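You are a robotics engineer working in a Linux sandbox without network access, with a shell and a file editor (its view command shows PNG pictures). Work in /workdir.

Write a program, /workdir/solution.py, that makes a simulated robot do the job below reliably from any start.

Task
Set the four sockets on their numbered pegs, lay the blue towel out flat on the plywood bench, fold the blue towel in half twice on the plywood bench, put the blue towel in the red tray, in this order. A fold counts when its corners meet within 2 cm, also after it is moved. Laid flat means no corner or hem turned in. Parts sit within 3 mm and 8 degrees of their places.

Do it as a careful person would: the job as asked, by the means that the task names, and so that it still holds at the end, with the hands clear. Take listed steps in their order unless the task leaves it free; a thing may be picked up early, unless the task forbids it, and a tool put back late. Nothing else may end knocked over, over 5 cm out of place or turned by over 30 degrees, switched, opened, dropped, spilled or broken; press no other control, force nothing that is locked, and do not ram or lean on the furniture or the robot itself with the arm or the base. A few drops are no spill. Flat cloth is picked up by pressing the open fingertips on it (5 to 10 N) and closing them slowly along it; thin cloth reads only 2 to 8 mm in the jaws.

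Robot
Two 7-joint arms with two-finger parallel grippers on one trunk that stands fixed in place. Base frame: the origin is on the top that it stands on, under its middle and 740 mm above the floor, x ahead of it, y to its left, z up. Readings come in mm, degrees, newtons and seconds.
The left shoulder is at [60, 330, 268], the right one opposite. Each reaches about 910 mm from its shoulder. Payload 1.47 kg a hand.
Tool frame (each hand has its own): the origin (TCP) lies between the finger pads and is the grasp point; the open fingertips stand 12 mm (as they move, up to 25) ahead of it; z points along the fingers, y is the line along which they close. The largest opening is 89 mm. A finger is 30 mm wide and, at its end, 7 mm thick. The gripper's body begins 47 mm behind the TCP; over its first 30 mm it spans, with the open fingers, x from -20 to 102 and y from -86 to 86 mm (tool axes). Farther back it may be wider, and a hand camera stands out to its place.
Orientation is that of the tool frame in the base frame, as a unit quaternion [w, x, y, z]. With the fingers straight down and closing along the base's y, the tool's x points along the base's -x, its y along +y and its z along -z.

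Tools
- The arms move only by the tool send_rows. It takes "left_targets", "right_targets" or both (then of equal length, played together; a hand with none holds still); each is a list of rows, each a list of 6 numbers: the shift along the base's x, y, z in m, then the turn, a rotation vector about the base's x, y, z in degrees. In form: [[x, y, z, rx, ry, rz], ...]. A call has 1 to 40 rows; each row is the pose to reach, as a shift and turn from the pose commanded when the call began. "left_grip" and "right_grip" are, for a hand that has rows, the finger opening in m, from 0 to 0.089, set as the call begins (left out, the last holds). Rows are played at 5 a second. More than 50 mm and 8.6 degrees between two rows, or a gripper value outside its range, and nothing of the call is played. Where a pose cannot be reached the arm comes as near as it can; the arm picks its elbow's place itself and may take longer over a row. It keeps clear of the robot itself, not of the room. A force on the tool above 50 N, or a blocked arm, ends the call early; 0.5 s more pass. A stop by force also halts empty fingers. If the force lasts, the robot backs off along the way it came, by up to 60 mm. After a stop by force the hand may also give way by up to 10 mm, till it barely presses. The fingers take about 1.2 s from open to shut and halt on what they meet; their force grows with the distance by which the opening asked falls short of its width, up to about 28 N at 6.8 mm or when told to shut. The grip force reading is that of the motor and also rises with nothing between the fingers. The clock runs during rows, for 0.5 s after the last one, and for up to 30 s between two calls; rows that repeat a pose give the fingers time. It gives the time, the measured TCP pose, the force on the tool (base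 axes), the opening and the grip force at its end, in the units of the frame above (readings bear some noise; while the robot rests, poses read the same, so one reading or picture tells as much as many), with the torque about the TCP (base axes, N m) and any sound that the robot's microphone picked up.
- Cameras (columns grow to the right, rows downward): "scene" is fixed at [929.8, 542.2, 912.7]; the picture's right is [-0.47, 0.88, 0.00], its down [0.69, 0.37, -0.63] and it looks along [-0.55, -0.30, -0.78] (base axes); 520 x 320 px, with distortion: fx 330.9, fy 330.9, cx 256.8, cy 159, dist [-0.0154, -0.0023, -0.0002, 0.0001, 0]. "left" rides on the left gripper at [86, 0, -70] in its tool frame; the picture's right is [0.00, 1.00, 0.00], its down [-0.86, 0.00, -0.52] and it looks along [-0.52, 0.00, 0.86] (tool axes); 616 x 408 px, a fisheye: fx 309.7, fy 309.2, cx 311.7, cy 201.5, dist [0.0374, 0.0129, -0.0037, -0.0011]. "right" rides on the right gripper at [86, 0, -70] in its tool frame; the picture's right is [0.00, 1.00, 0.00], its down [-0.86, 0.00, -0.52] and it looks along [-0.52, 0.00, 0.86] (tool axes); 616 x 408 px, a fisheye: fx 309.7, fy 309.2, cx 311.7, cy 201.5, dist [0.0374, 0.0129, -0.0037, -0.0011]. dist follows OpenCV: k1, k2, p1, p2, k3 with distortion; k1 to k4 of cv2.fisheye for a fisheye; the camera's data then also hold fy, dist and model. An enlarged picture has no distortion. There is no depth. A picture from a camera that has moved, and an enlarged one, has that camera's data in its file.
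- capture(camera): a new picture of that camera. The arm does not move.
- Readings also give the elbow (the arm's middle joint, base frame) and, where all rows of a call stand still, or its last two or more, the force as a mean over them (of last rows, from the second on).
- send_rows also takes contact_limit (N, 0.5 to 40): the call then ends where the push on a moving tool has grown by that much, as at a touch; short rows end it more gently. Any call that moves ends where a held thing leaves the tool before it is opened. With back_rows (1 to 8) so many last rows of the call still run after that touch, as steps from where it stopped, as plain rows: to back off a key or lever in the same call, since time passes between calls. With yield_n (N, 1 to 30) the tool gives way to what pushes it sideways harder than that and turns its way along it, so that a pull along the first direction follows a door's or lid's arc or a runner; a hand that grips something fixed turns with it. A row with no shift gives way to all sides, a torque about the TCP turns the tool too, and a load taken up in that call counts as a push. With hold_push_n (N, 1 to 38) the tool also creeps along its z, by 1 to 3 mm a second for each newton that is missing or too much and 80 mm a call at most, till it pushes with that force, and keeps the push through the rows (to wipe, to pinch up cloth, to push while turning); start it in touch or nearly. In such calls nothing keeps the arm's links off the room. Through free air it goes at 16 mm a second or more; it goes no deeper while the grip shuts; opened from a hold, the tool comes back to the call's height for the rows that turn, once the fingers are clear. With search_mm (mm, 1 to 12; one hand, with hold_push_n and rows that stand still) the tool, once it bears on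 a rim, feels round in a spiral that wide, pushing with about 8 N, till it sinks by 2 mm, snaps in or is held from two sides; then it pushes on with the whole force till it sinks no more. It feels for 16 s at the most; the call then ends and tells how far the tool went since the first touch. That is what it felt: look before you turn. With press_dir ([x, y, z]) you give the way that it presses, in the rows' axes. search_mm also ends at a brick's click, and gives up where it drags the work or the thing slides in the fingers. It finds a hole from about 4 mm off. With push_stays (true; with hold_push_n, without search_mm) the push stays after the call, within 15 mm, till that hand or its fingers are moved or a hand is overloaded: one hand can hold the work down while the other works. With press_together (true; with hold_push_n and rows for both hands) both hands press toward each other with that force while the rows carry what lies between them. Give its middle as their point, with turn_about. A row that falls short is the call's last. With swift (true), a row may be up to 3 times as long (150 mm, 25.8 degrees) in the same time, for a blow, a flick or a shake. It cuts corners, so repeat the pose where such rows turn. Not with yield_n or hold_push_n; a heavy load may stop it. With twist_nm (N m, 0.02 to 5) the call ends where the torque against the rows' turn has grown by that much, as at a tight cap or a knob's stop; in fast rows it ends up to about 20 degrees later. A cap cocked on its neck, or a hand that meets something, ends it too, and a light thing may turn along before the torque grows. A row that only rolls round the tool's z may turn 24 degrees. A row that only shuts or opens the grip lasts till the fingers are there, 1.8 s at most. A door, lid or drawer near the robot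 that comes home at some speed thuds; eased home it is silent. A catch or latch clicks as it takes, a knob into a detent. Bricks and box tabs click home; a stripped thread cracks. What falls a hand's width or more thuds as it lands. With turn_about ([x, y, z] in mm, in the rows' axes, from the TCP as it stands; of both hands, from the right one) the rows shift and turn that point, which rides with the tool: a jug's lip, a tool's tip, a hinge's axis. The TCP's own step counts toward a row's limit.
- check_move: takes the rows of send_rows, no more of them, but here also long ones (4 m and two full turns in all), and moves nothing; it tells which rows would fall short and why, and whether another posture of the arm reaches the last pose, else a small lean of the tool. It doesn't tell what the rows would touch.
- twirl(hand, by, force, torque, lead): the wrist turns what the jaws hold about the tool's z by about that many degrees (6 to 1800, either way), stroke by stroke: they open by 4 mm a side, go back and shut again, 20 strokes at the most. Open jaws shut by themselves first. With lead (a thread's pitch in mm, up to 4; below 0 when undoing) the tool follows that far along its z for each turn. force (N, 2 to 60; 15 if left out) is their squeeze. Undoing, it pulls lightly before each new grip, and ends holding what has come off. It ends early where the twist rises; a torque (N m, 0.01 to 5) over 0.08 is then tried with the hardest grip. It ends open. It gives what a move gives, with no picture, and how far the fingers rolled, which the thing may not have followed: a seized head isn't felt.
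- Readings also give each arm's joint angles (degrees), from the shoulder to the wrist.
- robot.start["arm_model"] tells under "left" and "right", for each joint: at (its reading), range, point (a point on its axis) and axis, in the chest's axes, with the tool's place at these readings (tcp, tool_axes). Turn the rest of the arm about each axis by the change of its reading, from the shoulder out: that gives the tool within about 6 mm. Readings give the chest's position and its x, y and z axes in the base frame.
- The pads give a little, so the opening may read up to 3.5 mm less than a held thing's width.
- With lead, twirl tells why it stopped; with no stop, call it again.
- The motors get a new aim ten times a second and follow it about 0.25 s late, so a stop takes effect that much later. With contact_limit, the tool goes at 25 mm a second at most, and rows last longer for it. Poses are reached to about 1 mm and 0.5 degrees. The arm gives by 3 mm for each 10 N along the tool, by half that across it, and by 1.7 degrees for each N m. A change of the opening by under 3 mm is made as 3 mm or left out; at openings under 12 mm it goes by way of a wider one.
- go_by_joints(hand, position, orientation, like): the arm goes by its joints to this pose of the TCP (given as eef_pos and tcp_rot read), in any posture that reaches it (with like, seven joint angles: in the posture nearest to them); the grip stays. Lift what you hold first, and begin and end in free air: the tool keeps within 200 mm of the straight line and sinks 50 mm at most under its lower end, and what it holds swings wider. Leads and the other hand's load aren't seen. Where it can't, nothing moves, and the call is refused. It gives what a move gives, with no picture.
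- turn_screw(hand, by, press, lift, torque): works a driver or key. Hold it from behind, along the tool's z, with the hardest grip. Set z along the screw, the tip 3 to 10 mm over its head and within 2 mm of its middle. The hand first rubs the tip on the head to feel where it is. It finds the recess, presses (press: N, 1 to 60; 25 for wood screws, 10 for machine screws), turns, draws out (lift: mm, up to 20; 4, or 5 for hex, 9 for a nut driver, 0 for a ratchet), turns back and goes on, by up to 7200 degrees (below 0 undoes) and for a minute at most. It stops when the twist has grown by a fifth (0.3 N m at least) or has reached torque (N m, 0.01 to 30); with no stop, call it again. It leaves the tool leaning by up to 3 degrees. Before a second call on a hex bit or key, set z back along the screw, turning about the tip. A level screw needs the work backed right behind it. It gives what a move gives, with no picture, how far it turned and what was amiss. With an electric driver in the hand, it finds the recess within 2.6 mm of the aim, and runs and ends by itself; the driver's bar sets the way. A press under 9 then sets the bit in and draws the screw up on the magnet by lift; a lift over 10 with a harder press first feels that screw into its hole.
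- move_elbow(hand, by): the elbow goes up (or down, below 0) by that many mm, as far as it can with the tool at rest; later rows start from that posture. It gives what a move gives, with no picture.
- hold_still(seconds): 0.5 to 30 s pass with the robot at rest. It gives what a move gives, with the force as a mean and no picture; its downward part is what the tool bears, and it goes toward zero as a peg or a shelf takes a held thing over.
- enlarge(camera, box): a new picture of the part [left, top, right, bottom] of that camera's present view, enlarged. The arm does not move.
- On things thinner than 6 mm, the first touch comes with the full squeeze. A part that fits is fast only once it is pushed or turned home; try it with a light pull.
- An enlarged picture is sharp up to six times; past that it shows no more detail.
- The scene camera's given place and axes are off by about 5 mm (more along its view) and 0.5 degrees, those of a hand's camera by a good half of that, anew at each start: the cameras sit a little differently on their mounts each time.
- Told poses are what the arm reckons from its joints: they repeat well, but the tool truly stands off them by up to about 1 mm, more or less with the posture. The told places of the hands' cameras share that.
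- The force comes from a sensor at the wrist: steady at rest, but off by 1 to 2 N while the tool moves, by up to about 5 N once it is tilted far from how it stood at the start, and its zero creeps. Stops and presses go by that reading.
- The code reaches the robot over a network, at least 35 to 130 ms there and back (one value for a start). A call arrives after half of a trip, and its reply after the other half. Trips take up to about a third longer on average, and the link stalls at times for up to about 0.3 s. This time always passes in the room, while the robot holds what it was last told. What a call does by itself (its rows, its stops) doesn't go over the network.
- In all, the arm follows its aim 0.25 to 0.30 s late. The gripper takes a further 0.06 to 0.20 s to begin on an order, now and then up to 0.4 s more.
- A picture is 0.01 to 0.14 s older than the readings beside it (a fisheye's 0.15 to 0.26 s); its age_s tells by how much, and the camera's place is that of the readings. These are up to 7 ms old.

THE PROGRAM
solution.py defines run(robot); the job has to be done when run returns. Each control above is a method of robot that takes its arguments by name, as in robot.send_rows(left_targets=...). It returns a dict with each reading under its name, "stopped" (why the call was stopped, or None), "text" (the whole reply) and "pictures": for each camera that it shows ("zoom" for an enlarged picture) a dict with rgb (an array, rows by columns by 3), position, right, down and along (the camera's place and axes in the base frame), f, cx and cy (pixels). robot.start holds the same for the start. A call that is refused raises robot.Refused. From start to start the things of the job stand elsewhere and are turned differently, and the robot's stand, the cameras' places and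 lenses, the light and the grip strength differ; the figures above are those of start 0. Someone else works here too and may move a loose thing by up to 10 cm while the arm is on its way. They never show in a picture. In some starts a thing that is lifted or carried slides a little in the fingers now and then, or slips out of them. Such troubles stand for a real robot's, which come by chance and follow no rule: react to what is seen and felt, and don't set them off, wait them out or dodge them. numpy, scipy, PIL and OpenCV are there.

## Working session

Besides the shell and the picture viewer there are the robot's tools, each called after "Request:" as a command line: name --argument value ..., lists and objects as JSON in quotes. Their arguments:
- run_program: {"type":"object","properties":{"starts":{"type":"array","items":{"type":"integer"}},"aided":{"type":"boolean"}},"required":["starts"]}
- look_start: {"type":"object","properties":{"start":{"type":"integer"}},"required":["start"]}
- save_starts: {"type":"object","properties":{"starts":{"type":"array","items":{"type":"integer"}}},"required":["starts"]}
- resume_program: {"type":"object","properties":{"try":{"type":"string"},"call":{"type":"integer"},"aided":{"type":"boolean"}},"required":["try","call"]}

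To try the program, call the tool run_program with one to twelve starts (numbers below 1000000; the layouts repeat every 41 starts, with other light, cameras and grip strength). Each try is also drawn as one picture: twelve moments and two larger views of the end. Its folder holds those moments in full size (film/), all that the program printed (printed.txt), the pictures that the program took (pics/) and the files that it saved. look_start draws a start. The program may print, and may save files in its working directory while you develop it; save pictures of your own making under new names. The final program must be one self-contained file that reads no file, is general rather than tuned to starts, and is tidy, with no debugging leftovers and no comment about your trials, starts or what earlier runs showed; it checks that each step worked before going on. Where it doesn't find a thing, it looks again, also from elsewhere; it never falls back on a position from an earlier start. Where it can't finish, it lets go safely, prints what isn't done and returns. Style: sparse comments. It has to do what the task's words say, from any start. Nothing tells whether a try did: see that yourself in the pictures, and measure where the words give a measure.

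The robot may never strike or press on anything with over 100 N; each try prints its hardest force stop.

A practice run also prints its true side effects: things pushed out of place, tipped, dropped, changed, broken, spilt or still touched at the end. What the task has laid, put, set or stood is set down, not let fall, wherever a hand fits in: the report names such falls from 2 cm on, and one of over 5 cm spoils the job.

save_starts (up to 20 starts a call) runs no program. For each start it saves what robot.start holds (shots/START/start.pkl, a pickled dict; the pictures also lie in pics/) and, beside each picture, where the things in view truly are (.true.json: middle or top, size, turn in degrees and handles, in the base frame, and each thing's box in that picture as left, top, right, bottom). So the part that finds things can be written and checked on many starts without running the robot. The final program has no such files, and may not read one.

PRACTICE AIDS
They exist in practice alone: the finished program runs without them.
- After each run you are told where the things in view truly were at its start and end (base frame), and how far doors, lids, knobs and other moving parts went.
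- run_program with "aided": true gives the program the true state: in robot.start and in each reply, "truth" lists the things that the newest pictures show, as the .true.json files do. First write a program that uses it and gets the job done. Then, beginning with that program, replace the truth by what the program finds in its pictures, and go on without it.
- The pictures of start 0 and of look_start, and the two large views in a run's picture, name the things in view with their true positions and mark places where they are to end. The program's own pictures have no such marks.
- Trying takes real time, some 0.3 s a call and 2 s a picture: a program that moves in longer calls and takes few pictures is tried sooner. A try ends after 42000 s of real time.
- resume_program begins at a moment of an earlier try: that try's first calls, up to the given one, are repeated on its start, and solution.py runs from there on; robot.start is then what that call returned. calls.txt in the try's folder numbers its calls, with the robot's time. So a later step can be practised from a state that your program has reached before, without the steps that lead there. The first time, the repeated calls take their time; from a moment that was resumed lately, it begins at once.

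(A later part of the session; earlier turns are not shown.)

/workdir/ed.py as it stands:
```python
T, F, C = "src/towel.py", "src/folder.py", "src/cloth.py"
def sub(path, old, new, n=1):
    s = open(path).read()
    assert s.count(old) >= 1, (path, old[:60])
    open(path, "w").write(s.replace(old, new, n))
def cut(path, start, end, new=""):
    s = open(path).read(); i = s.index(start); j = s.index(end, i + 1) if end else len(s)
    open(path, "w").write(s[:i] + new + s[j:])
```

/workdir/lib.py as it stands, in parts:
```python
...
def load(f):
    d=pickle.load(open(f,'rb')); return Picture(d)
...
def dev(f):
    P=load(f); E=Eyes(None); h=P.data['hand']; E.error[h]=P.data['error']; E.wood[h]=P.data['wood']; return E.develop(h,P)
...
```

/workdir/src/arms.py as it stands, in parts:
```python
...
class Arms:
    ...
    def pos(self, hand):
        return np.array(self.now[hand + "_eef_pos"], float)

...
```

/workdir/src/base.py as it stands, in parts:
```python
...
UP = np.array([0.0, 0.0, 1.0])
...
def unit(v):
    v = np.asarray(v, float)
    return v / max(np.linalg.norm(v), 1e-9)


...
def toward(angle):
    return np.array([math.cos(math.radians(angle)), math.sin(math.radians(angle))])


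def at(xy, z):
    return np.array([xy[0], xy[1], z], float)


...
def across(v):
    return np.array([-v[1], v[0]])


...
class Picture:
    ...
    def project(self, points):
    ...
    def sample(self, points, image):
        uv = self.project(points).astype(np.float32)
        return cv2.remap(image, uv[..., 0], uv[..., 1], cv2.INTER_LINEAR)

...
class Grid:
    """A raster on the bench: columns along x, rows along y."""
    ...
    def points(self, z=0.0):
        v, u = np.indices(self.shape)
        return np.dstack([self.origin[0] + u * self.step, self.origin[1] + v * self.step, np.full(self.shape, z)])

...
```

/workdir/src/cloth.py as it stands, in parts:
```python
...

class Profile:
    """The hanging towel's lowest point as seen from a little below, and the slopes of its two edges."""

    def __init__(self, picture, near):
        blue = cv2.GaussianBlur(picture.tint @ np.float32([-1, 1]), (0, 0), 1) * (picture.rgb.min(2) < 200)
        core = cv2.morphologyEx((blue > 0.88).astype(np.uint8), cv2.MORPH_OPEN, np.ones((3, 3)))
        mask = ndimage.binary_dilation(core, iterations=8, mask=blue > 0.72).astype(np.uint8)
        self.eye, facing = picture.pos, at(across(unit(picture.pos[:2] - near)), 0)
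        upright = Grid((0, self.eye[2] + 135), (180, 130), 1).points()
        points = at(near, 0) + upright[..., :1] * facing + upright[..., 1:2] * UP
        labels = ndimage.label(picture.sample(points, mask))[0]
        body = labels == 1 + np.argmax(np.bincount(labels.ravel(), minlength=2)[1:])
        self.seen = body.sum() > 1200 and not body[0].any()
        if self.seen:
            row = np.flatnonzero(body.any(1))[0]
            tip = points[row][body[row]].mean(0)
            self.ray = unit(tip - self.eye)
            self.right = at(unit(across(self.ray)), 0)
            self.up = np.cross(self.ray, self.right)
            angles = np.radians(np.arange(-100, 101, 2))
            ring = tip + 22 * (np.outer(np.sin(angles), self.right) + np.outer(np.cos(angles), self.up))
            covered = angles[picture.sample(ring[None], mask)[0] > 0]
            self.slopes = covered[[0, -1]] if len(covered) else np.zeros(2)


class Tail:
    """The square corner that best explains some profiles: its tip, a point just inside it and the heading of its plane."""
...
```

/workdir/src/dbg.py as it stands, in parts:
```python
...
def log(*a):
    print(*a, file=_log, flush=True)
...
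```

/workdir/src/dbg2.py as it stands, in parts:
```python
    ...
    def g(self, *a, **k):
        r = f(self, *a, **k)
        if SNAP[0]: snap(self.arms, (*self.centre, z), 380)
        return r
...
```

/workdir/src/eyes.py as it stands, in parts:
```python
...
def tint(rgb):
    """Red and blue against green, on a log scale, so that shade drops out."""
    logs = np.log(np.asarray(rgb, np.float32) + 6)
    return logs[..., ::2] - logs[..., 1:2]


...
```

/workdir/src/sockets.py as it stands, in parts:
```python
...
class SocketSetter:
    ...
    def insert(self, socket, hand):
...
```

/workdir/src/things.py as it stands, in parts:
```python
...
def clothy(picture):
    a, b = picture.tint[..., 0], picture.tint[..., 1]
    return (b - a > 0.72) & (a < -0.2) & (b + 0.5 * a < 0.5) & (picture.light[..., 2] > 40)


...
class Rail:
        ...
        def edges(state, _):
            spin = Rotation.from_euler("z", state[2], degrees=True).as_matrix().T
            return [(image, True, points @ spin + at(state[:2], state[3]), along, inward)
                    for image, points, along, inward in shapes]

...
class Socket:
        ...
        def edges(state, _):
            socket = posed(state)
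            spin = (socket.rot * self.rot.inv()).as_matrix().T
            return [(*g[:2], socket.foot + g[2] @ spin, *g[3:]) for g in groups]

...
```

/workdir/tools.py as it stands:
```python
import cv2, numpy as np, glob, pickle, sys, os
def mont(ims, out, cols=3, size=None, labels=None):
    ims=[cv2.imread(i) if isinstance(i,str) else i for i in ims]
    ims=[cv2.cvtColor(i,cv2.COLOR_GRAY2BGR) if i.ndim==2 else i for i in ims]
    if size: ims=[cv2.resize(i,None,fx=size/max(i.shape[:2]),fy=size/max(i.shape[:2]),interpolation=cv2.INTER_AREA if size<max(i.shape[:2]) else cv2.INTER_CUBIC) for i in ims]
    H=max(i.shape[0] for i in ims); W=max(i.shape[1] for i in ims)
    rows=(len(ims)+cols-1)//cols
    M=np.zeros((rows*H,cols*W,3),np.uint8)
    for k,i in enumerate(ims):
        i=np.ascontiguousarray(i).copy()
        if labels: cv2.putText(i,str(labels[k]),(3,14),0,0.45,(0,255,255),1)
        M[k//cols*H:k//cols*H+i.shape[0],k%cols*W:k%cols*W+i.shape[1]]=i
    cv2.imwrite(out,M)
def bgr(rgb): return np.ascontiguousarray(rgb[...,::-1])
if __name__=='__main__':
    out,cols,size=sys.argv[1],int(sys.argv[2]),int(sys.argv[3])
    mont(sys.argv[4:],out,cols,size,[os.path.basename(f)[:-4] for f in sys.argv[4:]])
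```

```bash
cd /workdir && cat lg.sh; for s in 1 13 2; do echo == $s; grep -E "find_tail|TAIL|TROUBLE|HALT|tauten|DEPTH" runs/084_start$s/log.txt | cut -c1-170; done; ls runs/084_start1
```

```text
#!/bin/bash
# compact log of the newest (or given) run
cd /workdir; d=${1:-$(ls -d runs/* | tail -1)}
grep -v "^s towel" $d/log.txt | sed -E 's/HALT stopped in row [0-9]+ \((left|right) hand\): the force on the tool changed.*\{.contact_limit.: [0-9.]+\}/TOUCH/; s/ q \[.*//; s/, .press_dir.: \[0, 0, -1\]//; s/01,23,03,12,02,13://; s/ +/ /g' | grep -E "${G:-.}" | uniq | cut -c1-${W:-170} | tail -${TAIL:-40}
== 1
[36.1 #2 cpu0.1] find_tail  -> None
    TAIL [[349, 7, 497], [311, 24, 607]] hold z 858.0
[48.5 #5 cpu0.3] find_tail  -> Tail([349.   9. 381.] d17.6 [170   8   8  45] c6)
    TAIL [[349, 7, 367], [310, 25, 477]] hold z 728.0
[62.0 #8 cpu0.3] find_tail  -> Tail([300. -22. 365.] d0.6 [40  0  0 45] c2)
    TAIL [[298, -22, 362], [290, -40, 415]] hold z 728.0
[76.8 #11 cpu0.3] find_tail  -> Tail([345.  18. 393.] d18.9 [165  -8   0  45] c5)
    TAIL [[348, 18, 363], [351, -16, 413]] hold z 728.0
[90.6 #14 cpu0.3] find_tail  -> Tail([333. -17. 374.] d10.9 [ 40 -24   0  37] c6)
    TAIL [[333, -18, 364], [308, -42, 414]] hold z 728.0
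[104.8 #17 cpu0.3] find_tail  -> Tail([312. 129. 435.] d11.8 [145 -16   0  45] c4)
    TAIL [[349, 25, 364], [355, -9, 414]] hold z 728.0
[113.0 #18 cpu0.1] find_tail  -> None
    TAIL [[295, -15, 365], [285, -32, 419]] hold z 728.0
[128.4 #21 cpu0.3] find_tail  -> None
    TAIL [[345, 3, 234], [335, -27, 283]] hold z 598.0
[137.3 #22 cpu0.1] find_tail  -> None
    TAIL [[346, 3, 494], [336, -27, 544]] hold z 858.0
TROUBLE no corner was caught
== 13
[33.5 #2 cpu0.1] find_tail  -> None
    TAIL [[306, -24, 503], [312, 55, 549]] hold z 858.0
[46.7 #5 cpu0.3] find_tail  -> Tail([316.  36. 456.] d39.7 [155  16 -16  45] c5)
    TAIL [[306, -24, 373], [310, 56, 419]] hold z 728.0
[60.3 #8 cpu0.3] find_tail  -> Tail([292. -20. 389.] d18.6 [60 16  0 45] c5)
    TAIL [[292, -23, 373], [338, 43, 419]] hold z 728.0
[75.3 #11 cpu0.3] find_tail  -> Tail([335. -22. 396.] d22.8 [165  24   8  45] c6)
    TAIL [[327, -19, 373], [278, 48, 419]] hold z 728.0
[89.8 #14 cpu0.3] find_tail  -> Tail([307. -61. 399.] d41.2 [50 16  0 45] c16)
    TAIL [[295, -22, 372], [341, 44, 419]] hold z 728.0
[105.1 #17 cpu0.3] find_tail  -> Tail([318. -21. 396.] d12.0 [65  0  8 37] c4)
    TAIL [[309, -17, 371], [289, 62, 420]] hold z 728.0
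[121.8 #20 cpu0.2] find_tail  -> None
    TAIL [[280, -14, 371], [358, 1, 418]] hold z 728.0
[136.6 #23 cpu0.2] find_tail  -> None
    TAIL [[280, -14, 242], [358, 1, 288]] hold z 598.0
[146.3 #24 cpu0.1] find_tail  -> None
    TAIL [[280, -14, 502], [358, 1, 548]] hold z 858.0
TROUBLE no corner was caught
== 2
[37.6 #2 cpu0.1] find_tail  -> None
    TAIL [[345, -16, 525], [285, -2, 638]] hold z 858.0
[44.9 #3 cpu0.1] find_tail  -> None
    TAIL [[344, -16, 395], [285, -2, 508]] hold z 728.0
[57.7 #6 cpu0.2] find_tail  -> None
    TAIL [[345, -17, 265], [285, -2, 377]] hold z 598.0
[66.8 #7 cpu0.1] find_tail  -> None
    TAIL [[345, -16, 525], [284, -1, 637]] hold z 858.0
[74.3 #8 cpu0.1] find_tail  -> None
    TAIL [[345, -17, 395], [284, -2, 508]] hold z 728.0
[87.1 #11 cpu0.2] find_tail  -> None
    TAIL [[344, -17, 265], [284, -2, 377]] hold z 598.0
[96.2 #12 cpu0.1] find_tail  -> None
    TAIL [[345, -16, 525], [284, -2, 637]] hold z 858.0
[103.5 #13 cpu0.1] find_tail  -> None
    TAIL [[345, -17, 395], [284, -2, 508]] hold z 728.0
[117.8 #16 cpu0.3] find_tail  -> None
    TAIL [[345, -17, 265], [284, -3, 377]] hold z 598.0
TROUBLE no corner was caught
001_left.pkl
002_right.pkl
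003_right.pkl
004_right.pkl
005_right.pkl
006_right.pkl
007_right.pkl
008_right.pkl
009_right.pkl
010_right.pkl
011_right.pkl
012_right.pkl
013_right.pkl
014_right.pkl
015_right.pkl
016_right.pkl
017_right.pkl
018_right.pkl
019_right.pkl
020_right.pkl
021_right.pkl
022_right.pkl
calls.txt
film
film.png
log.txt
pics
printed.txt
solution.py
```

View /workdir/runs/084_start1/film.png

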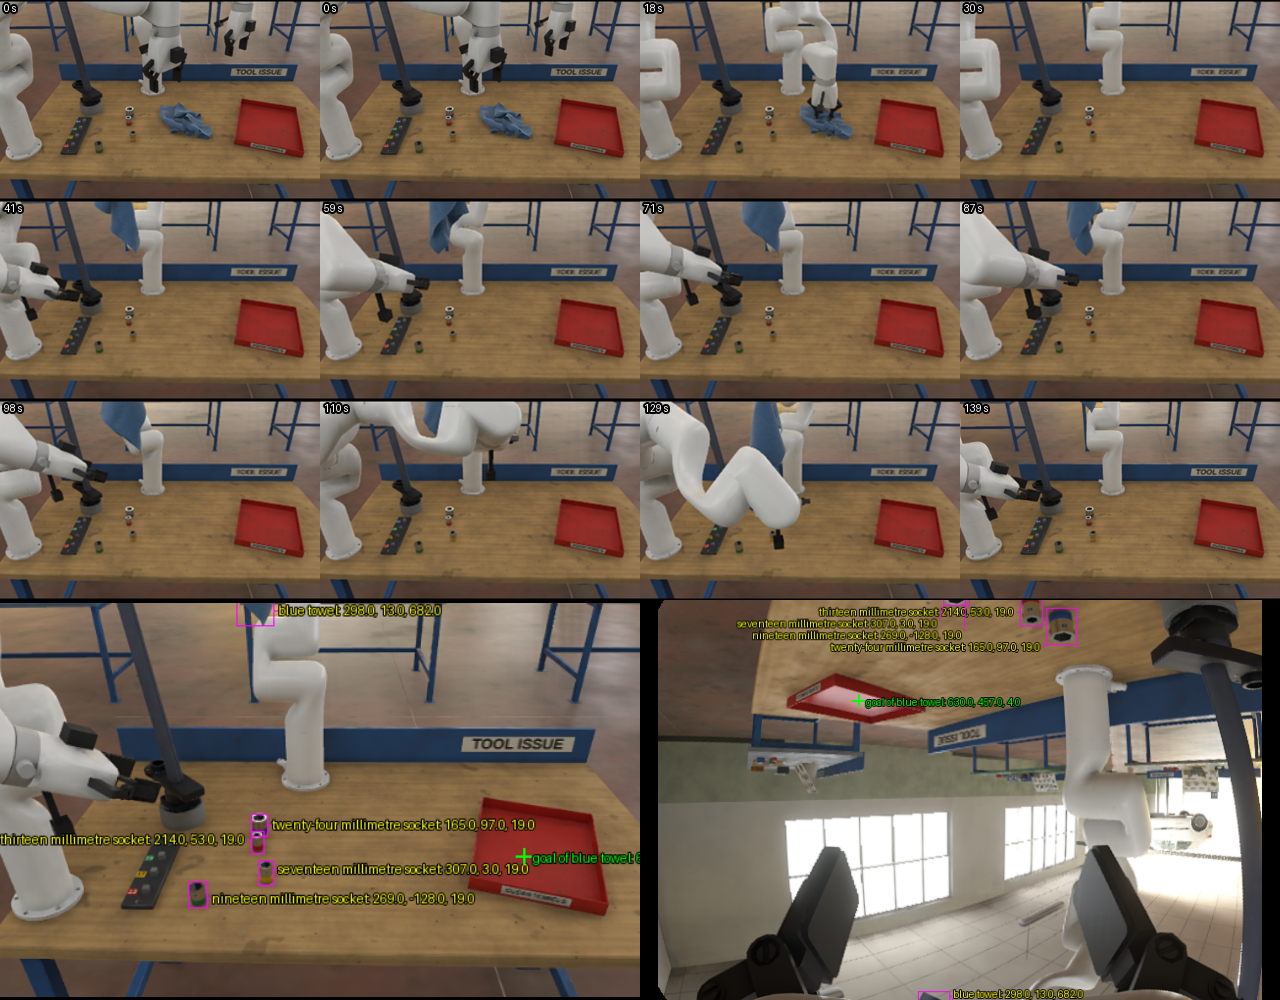

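```bash
cd /workdir && cat tmp/hv.py; cat lib.py | head -40
```

```text
import sys,re,os; sys.path.insert(0,'/workdir')
from lib import *
ims=[];lab=[]
for spec in sys.argv[2:]:
    d='runs/'+spec.replace('_','_start')
    for f in sorted(glob.glob(d+'/*.pkl')):
        D=pickle.load(open(f,'rb'))
        if 'aim' not in D or np.hypot(*D['aim'][4:])<40: continue
        P=dev(f); im=bgr(P.rgb); m=clothy(P).astype(np.uint8)
        cv2.drawContours(im,cv2.findContours(m,cv2.RETR_LIST,cv2.CHAIN_APPROX_NONE)[0],-1,(0,255,0),1)
        for t in P.data['truth'] or []:
            if 'towel' in t['name']:
                for q in t['own_corners']: cv2.circle(im,tuple(P.project(np.array(q)).round().astype(int).tolist()),4,(0,255,255),1)
        ims.append(np.ascontiguousarray(im[::-1,::-1])); lab.append(spec+' '+os.path.basename(f)[:3])
cols=int(sys.argv[1]); mont(ims,'tmp/m.png',cols,1600//cols,lab)
import sys,pickle,json,glob,os,time
for _f in os.environ.get('MODS','base arms edges eyes things bench sockets cloth towel folder').split():
    if os.path.exists(f'/workdir/src/{_f}.py'): exec(compile(open(f'/workdir/src/{_f}.py').read(),f'/workdir/src/{_f}.py','exec'))
from tools import *
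np.set_printoptions(suppress=True,precision=2,linewidth=220)
def load(f):
    d=pickle.load(open(f,'rb')); return Picture(d)
def survey(folder,n=6):
    Ps=[load(f) for f in sorted(glob.glob(folder+'/*.pkl'))[:n]]
    E=Eyes(None)
    for h in HANDS: E.learn(h,[P for P in Ps if P.data['hand']==h])
    T={}
    for P in Ps:
        for t in P.data['truth'] or []: T[t['name']+('t' if 'top' in t else '')]=t
    return E,[E.develop(P.data['hand'],P) for P in Ps],T
def dev(f):
    P=load(f); E=Eyes(None); h=P.data['hand']; E.error[h]=P.data['error']; E.wood[h]=P.data['wood']; return E.develop(h,P)
NAMES=[n+' millimetre socket' for n in ('thirteen','seventeen','nineteen','twenty-four')]
def true_pegs(T):
    b=T['plywood bencht']; e=toward(b['yaw']); return np.array([np.array(b['top'][:2])-402*e+(-140+(k-1.5)*52)*across(e) for k in range(4)])
```

```bash
cd /workdir && cat > tmp/hv.py <<'E'
import sys,re,os; sys.path.insert(0,'/workdir')
from lib import *
ims=[];lab=[]
for spec in sys.argv[2:]:
    run,_,sel=spec.partition(':'); d='runs/'+run.replace('_','_start')
    sel=[k for s in sel.split(',') if s for k in range(int(s.split('-')[0]),int(s.split('-')[-1])+1)]
    for f in sorted(glob.glob(d+'/*.pkl')):
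        if sel and int(os.path.basename(f)[:3]) not in sel: continue
        D=pickle.load(open(f,'rb'))
        if 'aim' not in D or (not sel and np.hypot(*D['aim'][4:])<40): continue
        P=dev(f); im=bgr(P.rgb); m=clothy(P).astype(np.uint8)
        cv2.drawContours(im,cv2.findContours(m,cv2.RETR_LIST,cv2.CHAIN_APPROX_NONE)[0],-1,(0,255,0),1)
        for t in P.data['truth'] or []:
            if 'towel' in t['name']:
                for q in t['own_corners']: cv2.circle(im,tuple(P.project(np.array(q)).round().astype(int).tolist()),4,(0,255,255),1)
        ims.append(np.ascontiguousarray(im[::-1,::-1] if P.axes[1][2]>0 else im)); lab.append(run+' '+os.path.basename(f)[:3])
cols=int(sys.argv[1]); mont(ims,'tmp/m.png',cols,int(os.environ.get('WD',1600))//cols,lab)
E
python3 tmp/hv.py 3 084_1:3-5,9-11 084_13:3-5 084_2:4-6
```

```text
(no output)
```

View /workdir/tmp/m.png

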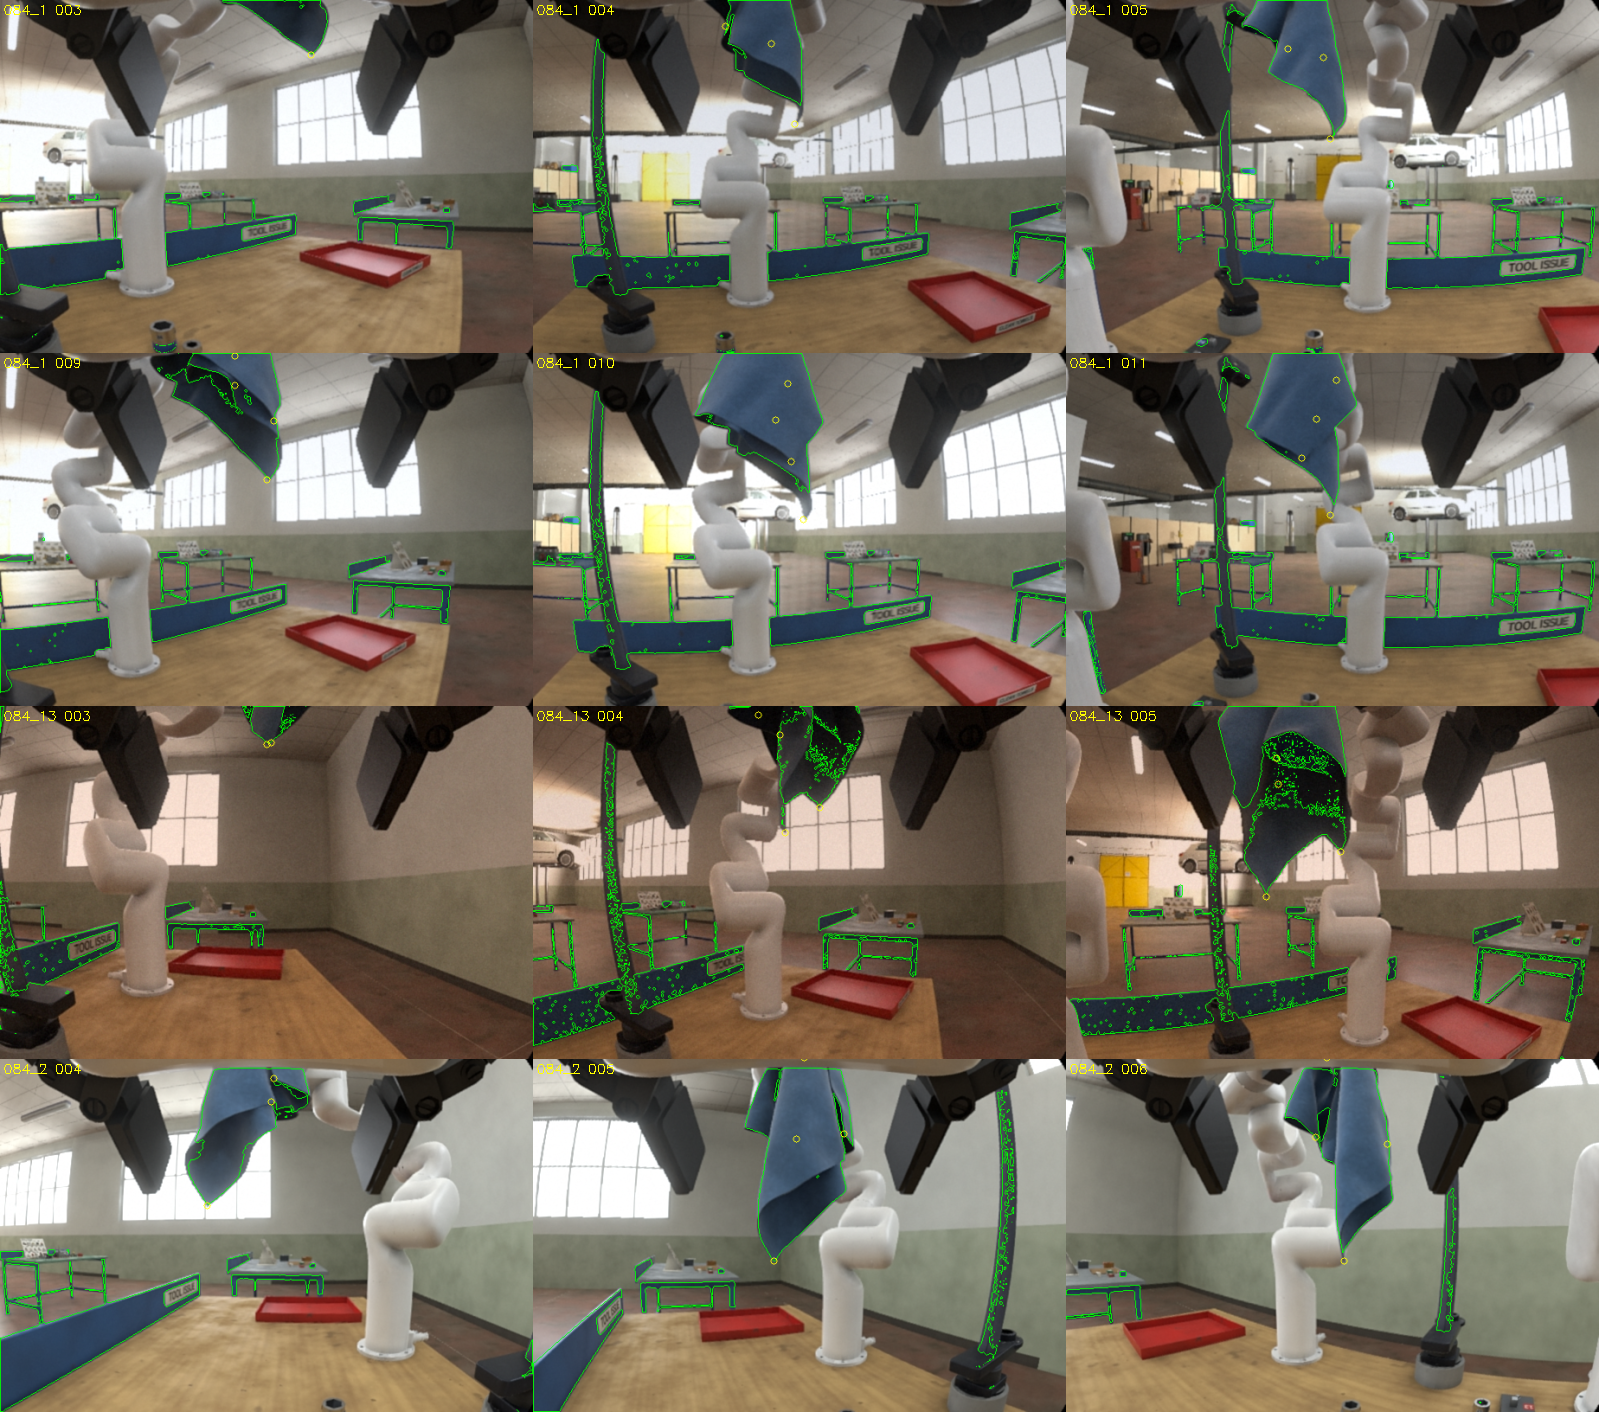

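```bash
cd /workdir && cat > tmp/ft.py <<'E'
import sys,re,os; sys.path.insert(0,'/workdir')
from lib import *
ims=[];lab=[]
for spec in sys.argv[1:]:
    run,_,sel=spec.partition(':'); d='runs/'+run.replace('_','_start')
    for k in sel.split(','):
        P=dev(glob.glob(d+'/%03d*.pkl'%int(k))[0])
        C=np.array([t for t in P.data['truth'] if 'towel' in t['name']][0]['own_corners']); c=C[np.argmin(C[:,2])]
        e=at(across(unit(P.pos[:2]-c[:2])),0); g=Grid((0,c[2]+35),(80,80),0.6).points()[::-1]; pts=at(c,0)+g[...,:1]*e+g[...,1:2]*UP
        blue=cv2.GaussianBlur(P.tint@np.float32([-1,1]),(0,0),1); red=np.log(cv2.GaussianBlur(P.light[...,0],(0,0),0.7)+3)
        cm=lambda a,lo,hi: cv2.applyColorMap(np.clip((P.sample(pts,a)-lo)/(hi-lo)*255,0,255).astype(np.uint8),cv2.COLORMAP_JET)
        ims+=[bgr(P.sample(pts,P.rgb)),cm(blue,0.2,1.2),cm(red,2,5.5)]; lab+=[run+' '+k,'','']
mont(ims,'tmp/m.png',9,177,lab)
E
python3 tmp/ft.py 084_1:3,4,5,10,13,16 084_13:4,5,7,10,14,17 084_2:4,5,6
```

```text
(no output)
```

View /workdir/tmp/m.png

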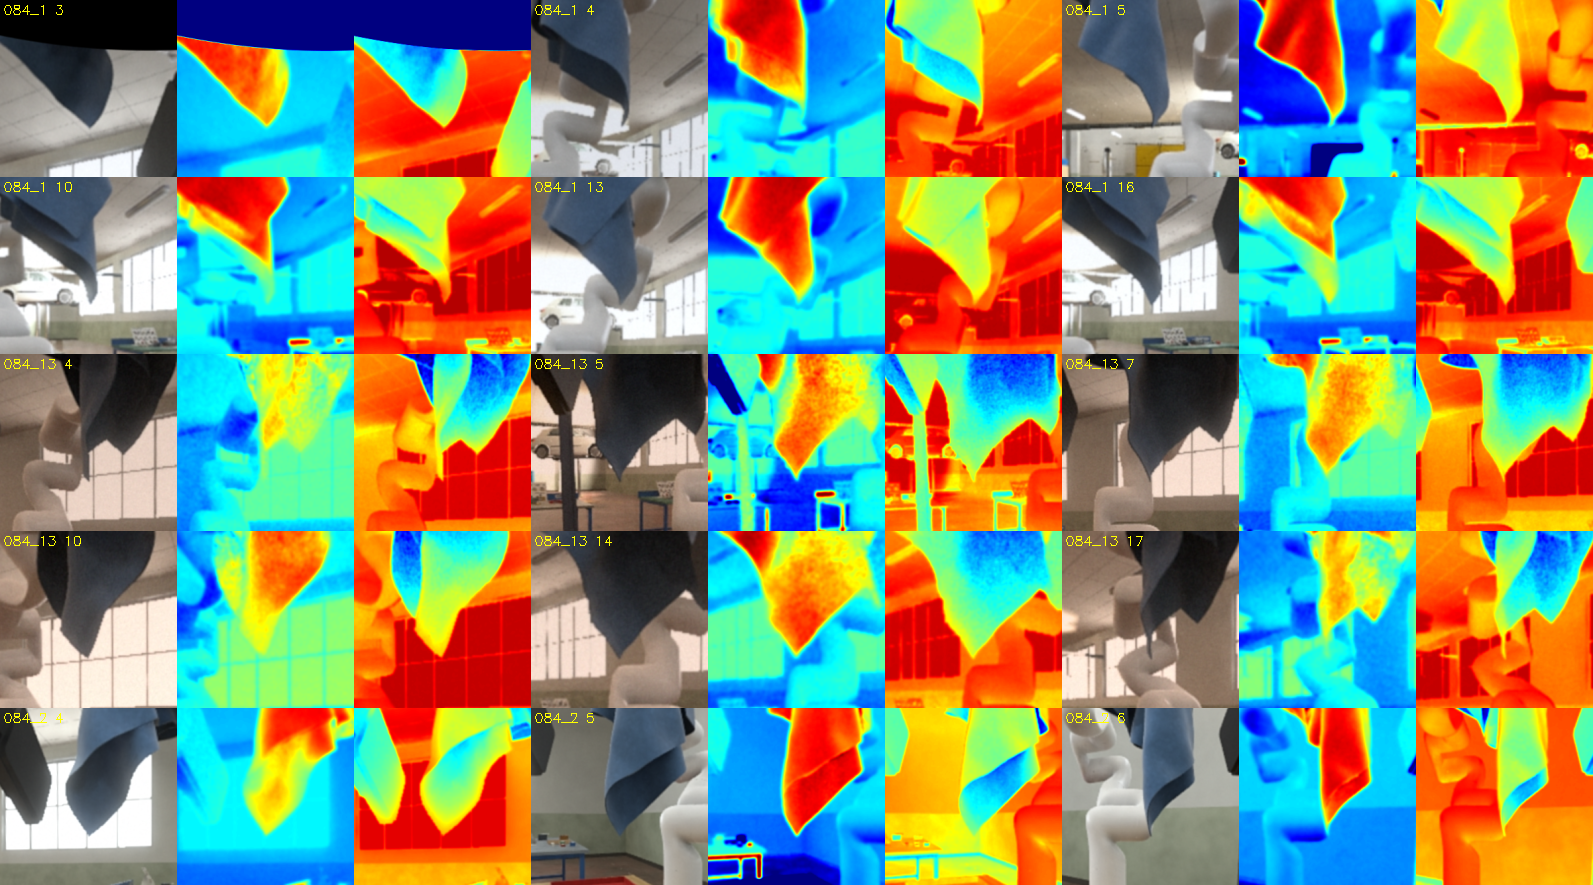

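```bash
cd /workdir && grep -n "def clothy" -A8 src/things.py; python3 - <<'E'
from ed import *
cut(C, "class Profile:", "        self.eye, facing", '''class Profile:
    """The hanging towel's lowest point as seen from a little below, and the slopes of its two edges."""

    def __init__(self, picture, near):
        blue = cv2.GaussianBlur(picture.tint @ np.float32([-1, 1]), (0, 0), 1)
        dark = -np.log((cv2.GaussianBlur(picture.light[..., 0], (0, 0), 0.7) + 3) / 100)
        likely = (blue + P1 * dark > P2) & (blue > P3)
        core = ndimage.binary_opening(likely & (blue > P4), np.ones((3, 3)))
        mask = ndimage.binary_dilation(core, iterations=P5, mask=likely).astype(np.uint8)
''')
E
sed -n '/class Profile/,/class Tail/p' src/cloth.py | head -16
cat > tmp/pe.py <<'E'
import sys,re,os; sys.path.insert(0,'/workdir')
import lib
from lib import *
S=[]
for f in sorted(sum((glob.glob(f'runs/{r}_*/*.pkl') for r in sys.argv[1].split(',')),[])):
    D=pickle.load(open(f,'rb'))
    if 'aim' not in D or not 50<np.hypot(*D['aim'][4:])<90 or D['width']<80: continue
    T=[t for t in D['truth'] or [] if 'towel' in t['name']]
    if not T: continue
    P=dev(f); C=np.array(T[0]['own_corners']); el=np.array([unit(c-P.pos)[2] for c in C]); c=C[np.argmin(el)]
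    if not 15<c[2]-P.pos[2]<150: continue
    S.append((f,P,c))
print(len(S))
def ev(*ps,show=False):
    for k,v in enumerate(ps): setattr(lib,f'P{k+1}',v)
    E=[]
    for f,P,c in S:
        p=Profile(P,c[:2]); e=np.array([-(c-p.eye)@p.right,-(c-p.eye)@p.up]) if p.seen else np.array([99,99.]); E.append(e)
        if show and np.hypot(*e)>6: print(f[5:],e.round())
    E=np.array(E); n=np.hypot(*E.T); print(ps,np.median(E,0),[(n>k).sum() for k in (4,6,10,20)])
for a in sys.argv[2:]: ev(*eval(a),show=len(sys.argv)==3)
E
python3 tmp/pe.py 082,084 .35,.7,.62,.85,40 .35,.75,.62,.85,40 .35,.65,.62,.85,40 .35,.7,.58,.85,40 .35,.7,.66,.85,40 .35,.7,.62,.8,40 .35,.7,.62,.85,60 .2,.7,.62,.85,40 .5,.7,.62,.85,40 .5,.6,.62,.85,40
```

```text
23:def clothy(picture):
24-    a, b = picture.tint[..., 0], picture.tint[..., 1]
25-    return (b - a > 0.72) & (a < -0.2) & (b + 0.5 * a < 0.5) & (picture.light[..., 2] > 40)
26-
27-
28-def marks(picture, k, z):
29-    """Small patches of the k-th colour: where each lies at height z, its area, and its pixels."""
30-    count, labels = cv2.connectedComponents(cv2.dilate(dyed(picture, k).astype(np.uint8), np.ones((3, 3))))
31-    labels *= dyed(picture, k)
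class Profile:
    """The hanging towel's lowest point as seen from a little below, and the slopes of its two edges."""

    def __init__(self, picture, near):
        blue = cv2.GaussianBlur(picture.tint @ np.float32([-1, 1]), (0, 0), 1)
        dark = -np.log((cv2.GaussianBlur(picture.light[..., 0], (0, 0), 0.7) + 3) / 100)
        likely = (blue + P1 * dark > P2) & (blue > P3)
        core = ndimage.binary_opening(likely & (blue > P4), np.ones((3, 3)))
        mask = ndimage.binary_dilation(core, iterations=P5, mask=likely).astype(np.uint8)
        self.eye, facing = picture.pos, at(across(unit(picture.pos[:2] - near)), 0)
        upright = Grid((0, self.eye[2] + 135), (180, 130), 1).points()
        points = at(near, 0) + upright[..., :1] * facing + upright[..., 1:2] * UP
        labels = ndimage.label(picture.sample(points, mask))[0]
        body = labels == 1 + np.argmax(np.bincount(labels.ravel(), minlength=2)[1:])
        self.seen = body.sum() > 1200 and not body[0].any()
        if self.seen:
30
(0.35, 0.7, 0.62, 0.85, 40) [-1.    1.71] [np.int64(7), np.int64(6), np.int64(2), np.int64(0)]
(0.35, 0.75, 0.62, 0.85, 40) [-1.    1.99] [np.int64(8), np.int64(7), np.int64(4), np.int64(1)]
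(0.35, 0.65, 0.62, 0.85, 40) [-1.    1.16] [np.int64(7), np.int64(6), np.int64(1), np.int64(0)]
(0.35, 0.7, 0.58, 0.85, 40) [-1.    1.69] [np.int64(7), np.int64(6), np.int64(2), np.int64(0)]
(0.35, 0.7, 0.66, 0.85, 40) [-1.    2.43] [np.int64(8), np.int64(6), np.int64(3), np.int64(0)]
(0.35, 0.7, 0.62, 0.8, 40) [-1.    1.61] [np.int64(6), np.int64(4), np.int64(2), np.int64(0)]
(0.35, 0.7, 0.62, 0.85, 60) [-1.    1.61] [np.int64(5), np.int64(4), np.int64(2), np.int64(0)]
(0.2, 0.7, 0.62, 0.85, 40) [-1.    1.78] [np.int64(7), np.int64(6), np.int64(3), np.int64(0)]
(0.5, 0.7, 0.62, 0.85, 40) [-1.    1.71] [np.int64(7), np.int64(6), np.int64(2), np.int64(0)]
(0.5, 0.6, 0.62, 0.85, 40) [-1.    1.16] [np.int64(7), np.int64(5), np.int64(1), np.int64(0)]
```

```bash
cd /workdir && python3 tmp/pe.py 082,084 .4,.65,.6,.8,60 && python3 - <<'E'
from ed import *
sub(C, "(blue + P1 * dark > P2) & (blue > P3)", "(blue + 0.4 * dark > 0.65) & (blue > 0.6)")
sub(C, "blue > P4", "blue > 0.8"); sub(C, "iterations=P5", "iterations=60")
sub(C, "        self.eye, facing =", "        self.mask = mask\n        self.eye, facing =")
E
cat > tmp/te.py <<'E'
import sys,re,os; sys.path.insert(0,'/workdir')
from lib import *
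ims=[];lab=[]
for spec in sys.argv[1:]:
    run,_,sel=spec.partition(':'); d='runs/'+run.replace('_','_start')
    for s in sel.split(','):
        ks=range(int(s.split('-')[0]),int(s.split('-')[-1])+1)
        Ps=[dev(glob.glob(d+'/%03d*.pkl'%k)[0]) for k in ks]
        a=Ps[-1].data['aim']; near=a[:2]-160*toward(a[3]); pr=[Profile(P,near) for P in Ps]
        T=Tail([p for p in pr if p.seen],near); c=None
        for P in Ps:
            for t in P.data['truth'] or []:
                if 'towel' in t['name']: c=min(t['own_corners'],key=lambda q:q[2])
        print(run,s,T.tip.round(),c,'d%.1f'%T.doubt,T.guess,'c%.1f'%T.cost,[np.degrees(p.slopes).round().tolist() for p in pr if p.seen])
        for P,p,k in zip(Ps,pr,ks):
            e=at(across(unit(P.pos[:2]-T.tip[:2])),0); g=Grid((0,T.tip[2]+35),(70,70),0.5).points()[::-1]; pts=at(T.tip,0)+g[...,:1]*e+g[...,1:2]*UP
            im=bgr(P.sample(pts,np.clip(255*(P.rgb/255.)**.7,0,255).astype(np.uint8)))
            cv2.drawContours(im,cv2.findContours(P.sample(pts,p.mask),cv2.RETR_LIST,cv2.CHAIN_APPROX_NONE)[0],-1,(0,255,0),1); cv2.circle(im,(140,210),4,(0,0,255),1)
            ims.append(im); lab.append(f'{run} {k} y{P.data["aim"][3]:.0f}')
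mont(ims,'tmp/m.png',9,177,lab)
E
python3 tmp/te.py 084_1:3-5,6-8,9-11,12-14,15-17 084_13:3-5,6-8,9-11,12-14,15-17,18-20 084_2:4-6
```

```text
30
084_start1/004_right.pkl [-4.  7.]
084_start1/010_right.pkl [-4.  6.]
084_start1/012_right.pkl [-4. 14.]
(0.4, 0.65, 0.6, 0.8, 60) [-1.    0.98] [np.int64(5), np.int64(3), np.int64(1), np.int64(0)]
084_1 3-5 [352.   9. 371.] [349.0, 7.0, 367.0] d4.0 [130   0   8  45] c5.3 [[-36.0, 54.0], [-10.0, 34.0], [-32.0, 16.0]]
084_1 6-8 [299. -22. 364.] [298.0, -22.0, 362.0] d0.5 [45  8  0 45] c1.4 [[-46.0, 32.0], [-52.0, 40.0], [-46.0, 46.0]]
084_1 9-11 [351.  20. 368.] [348.0, 18.0, 363.0] d3.4 [125  -8   0  45] c4.2 [[-30.0, 44.0], [-6.0, 34.0], [-20.0, 24.0]]
084_1 12-14 [336. -19. 368.] [333.0, -18.0, 364.0] d8.6 [ 65 -16   8  37] c5.4 [[-6.0, 36.0], [-36.0, 30.0], [-44.0, 36.0]]
084_1 15-17 [350.  25. 365.] [349.0, 25.0, 364.0] d0.4 [140   8   0  45] c0.8 [[-42.0, 46.0], [-32.0, 26.0]]
084_13 3-5 [304. -20. 375.] [306.0, -24.0, 373.0] d0.4 [130  -8   0  45] c6.6 [[-54.0, 58.0], [-2.0, 20.0]]
084_13 6-8 [289. -20. 374.] [292.0, -23.0, 373.0] d0.2 [85  0  0 45] c0.1 [[-32.0, 26.0], [-44.0, 38.0]]
084_13 9-11 [327. -21. 373.] [327.0, -19.0, 373.0] d1.2 [155   0   8  45] c0.9 [[-38.0, 52.0], [-26.0, 48.0], [-8.0, 16.0]]
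084_13 12-14 [294. -22. 375.] [295.0, -22.0, 372.0] d3.4 [75  0  0 45] c1.7 [[-10.0, 10.0], [-38.0, 32.0], [-42.0, 34.0]]
084_13 15-17 [311. -19. 372.] [309.0, -17.0, 371.0] d1.8 [135  -8   0  45] c2.9 [[-26.0, 46.0], [-14.0, 22.0], [-4.0, 14.0]]
084_13 18-20 [279. -19. 372.] [280.0, -14.0, 371.0] d0.0 [40  0  0 45] c0.1 [[-38.0, 34.0]]
084_2 4-6 [353. -45. 270.] [345.0, -17.0, 265.0] d0.0 [ 5  0 -8 45] c0.3 [[-52.0, 36.0]]
```

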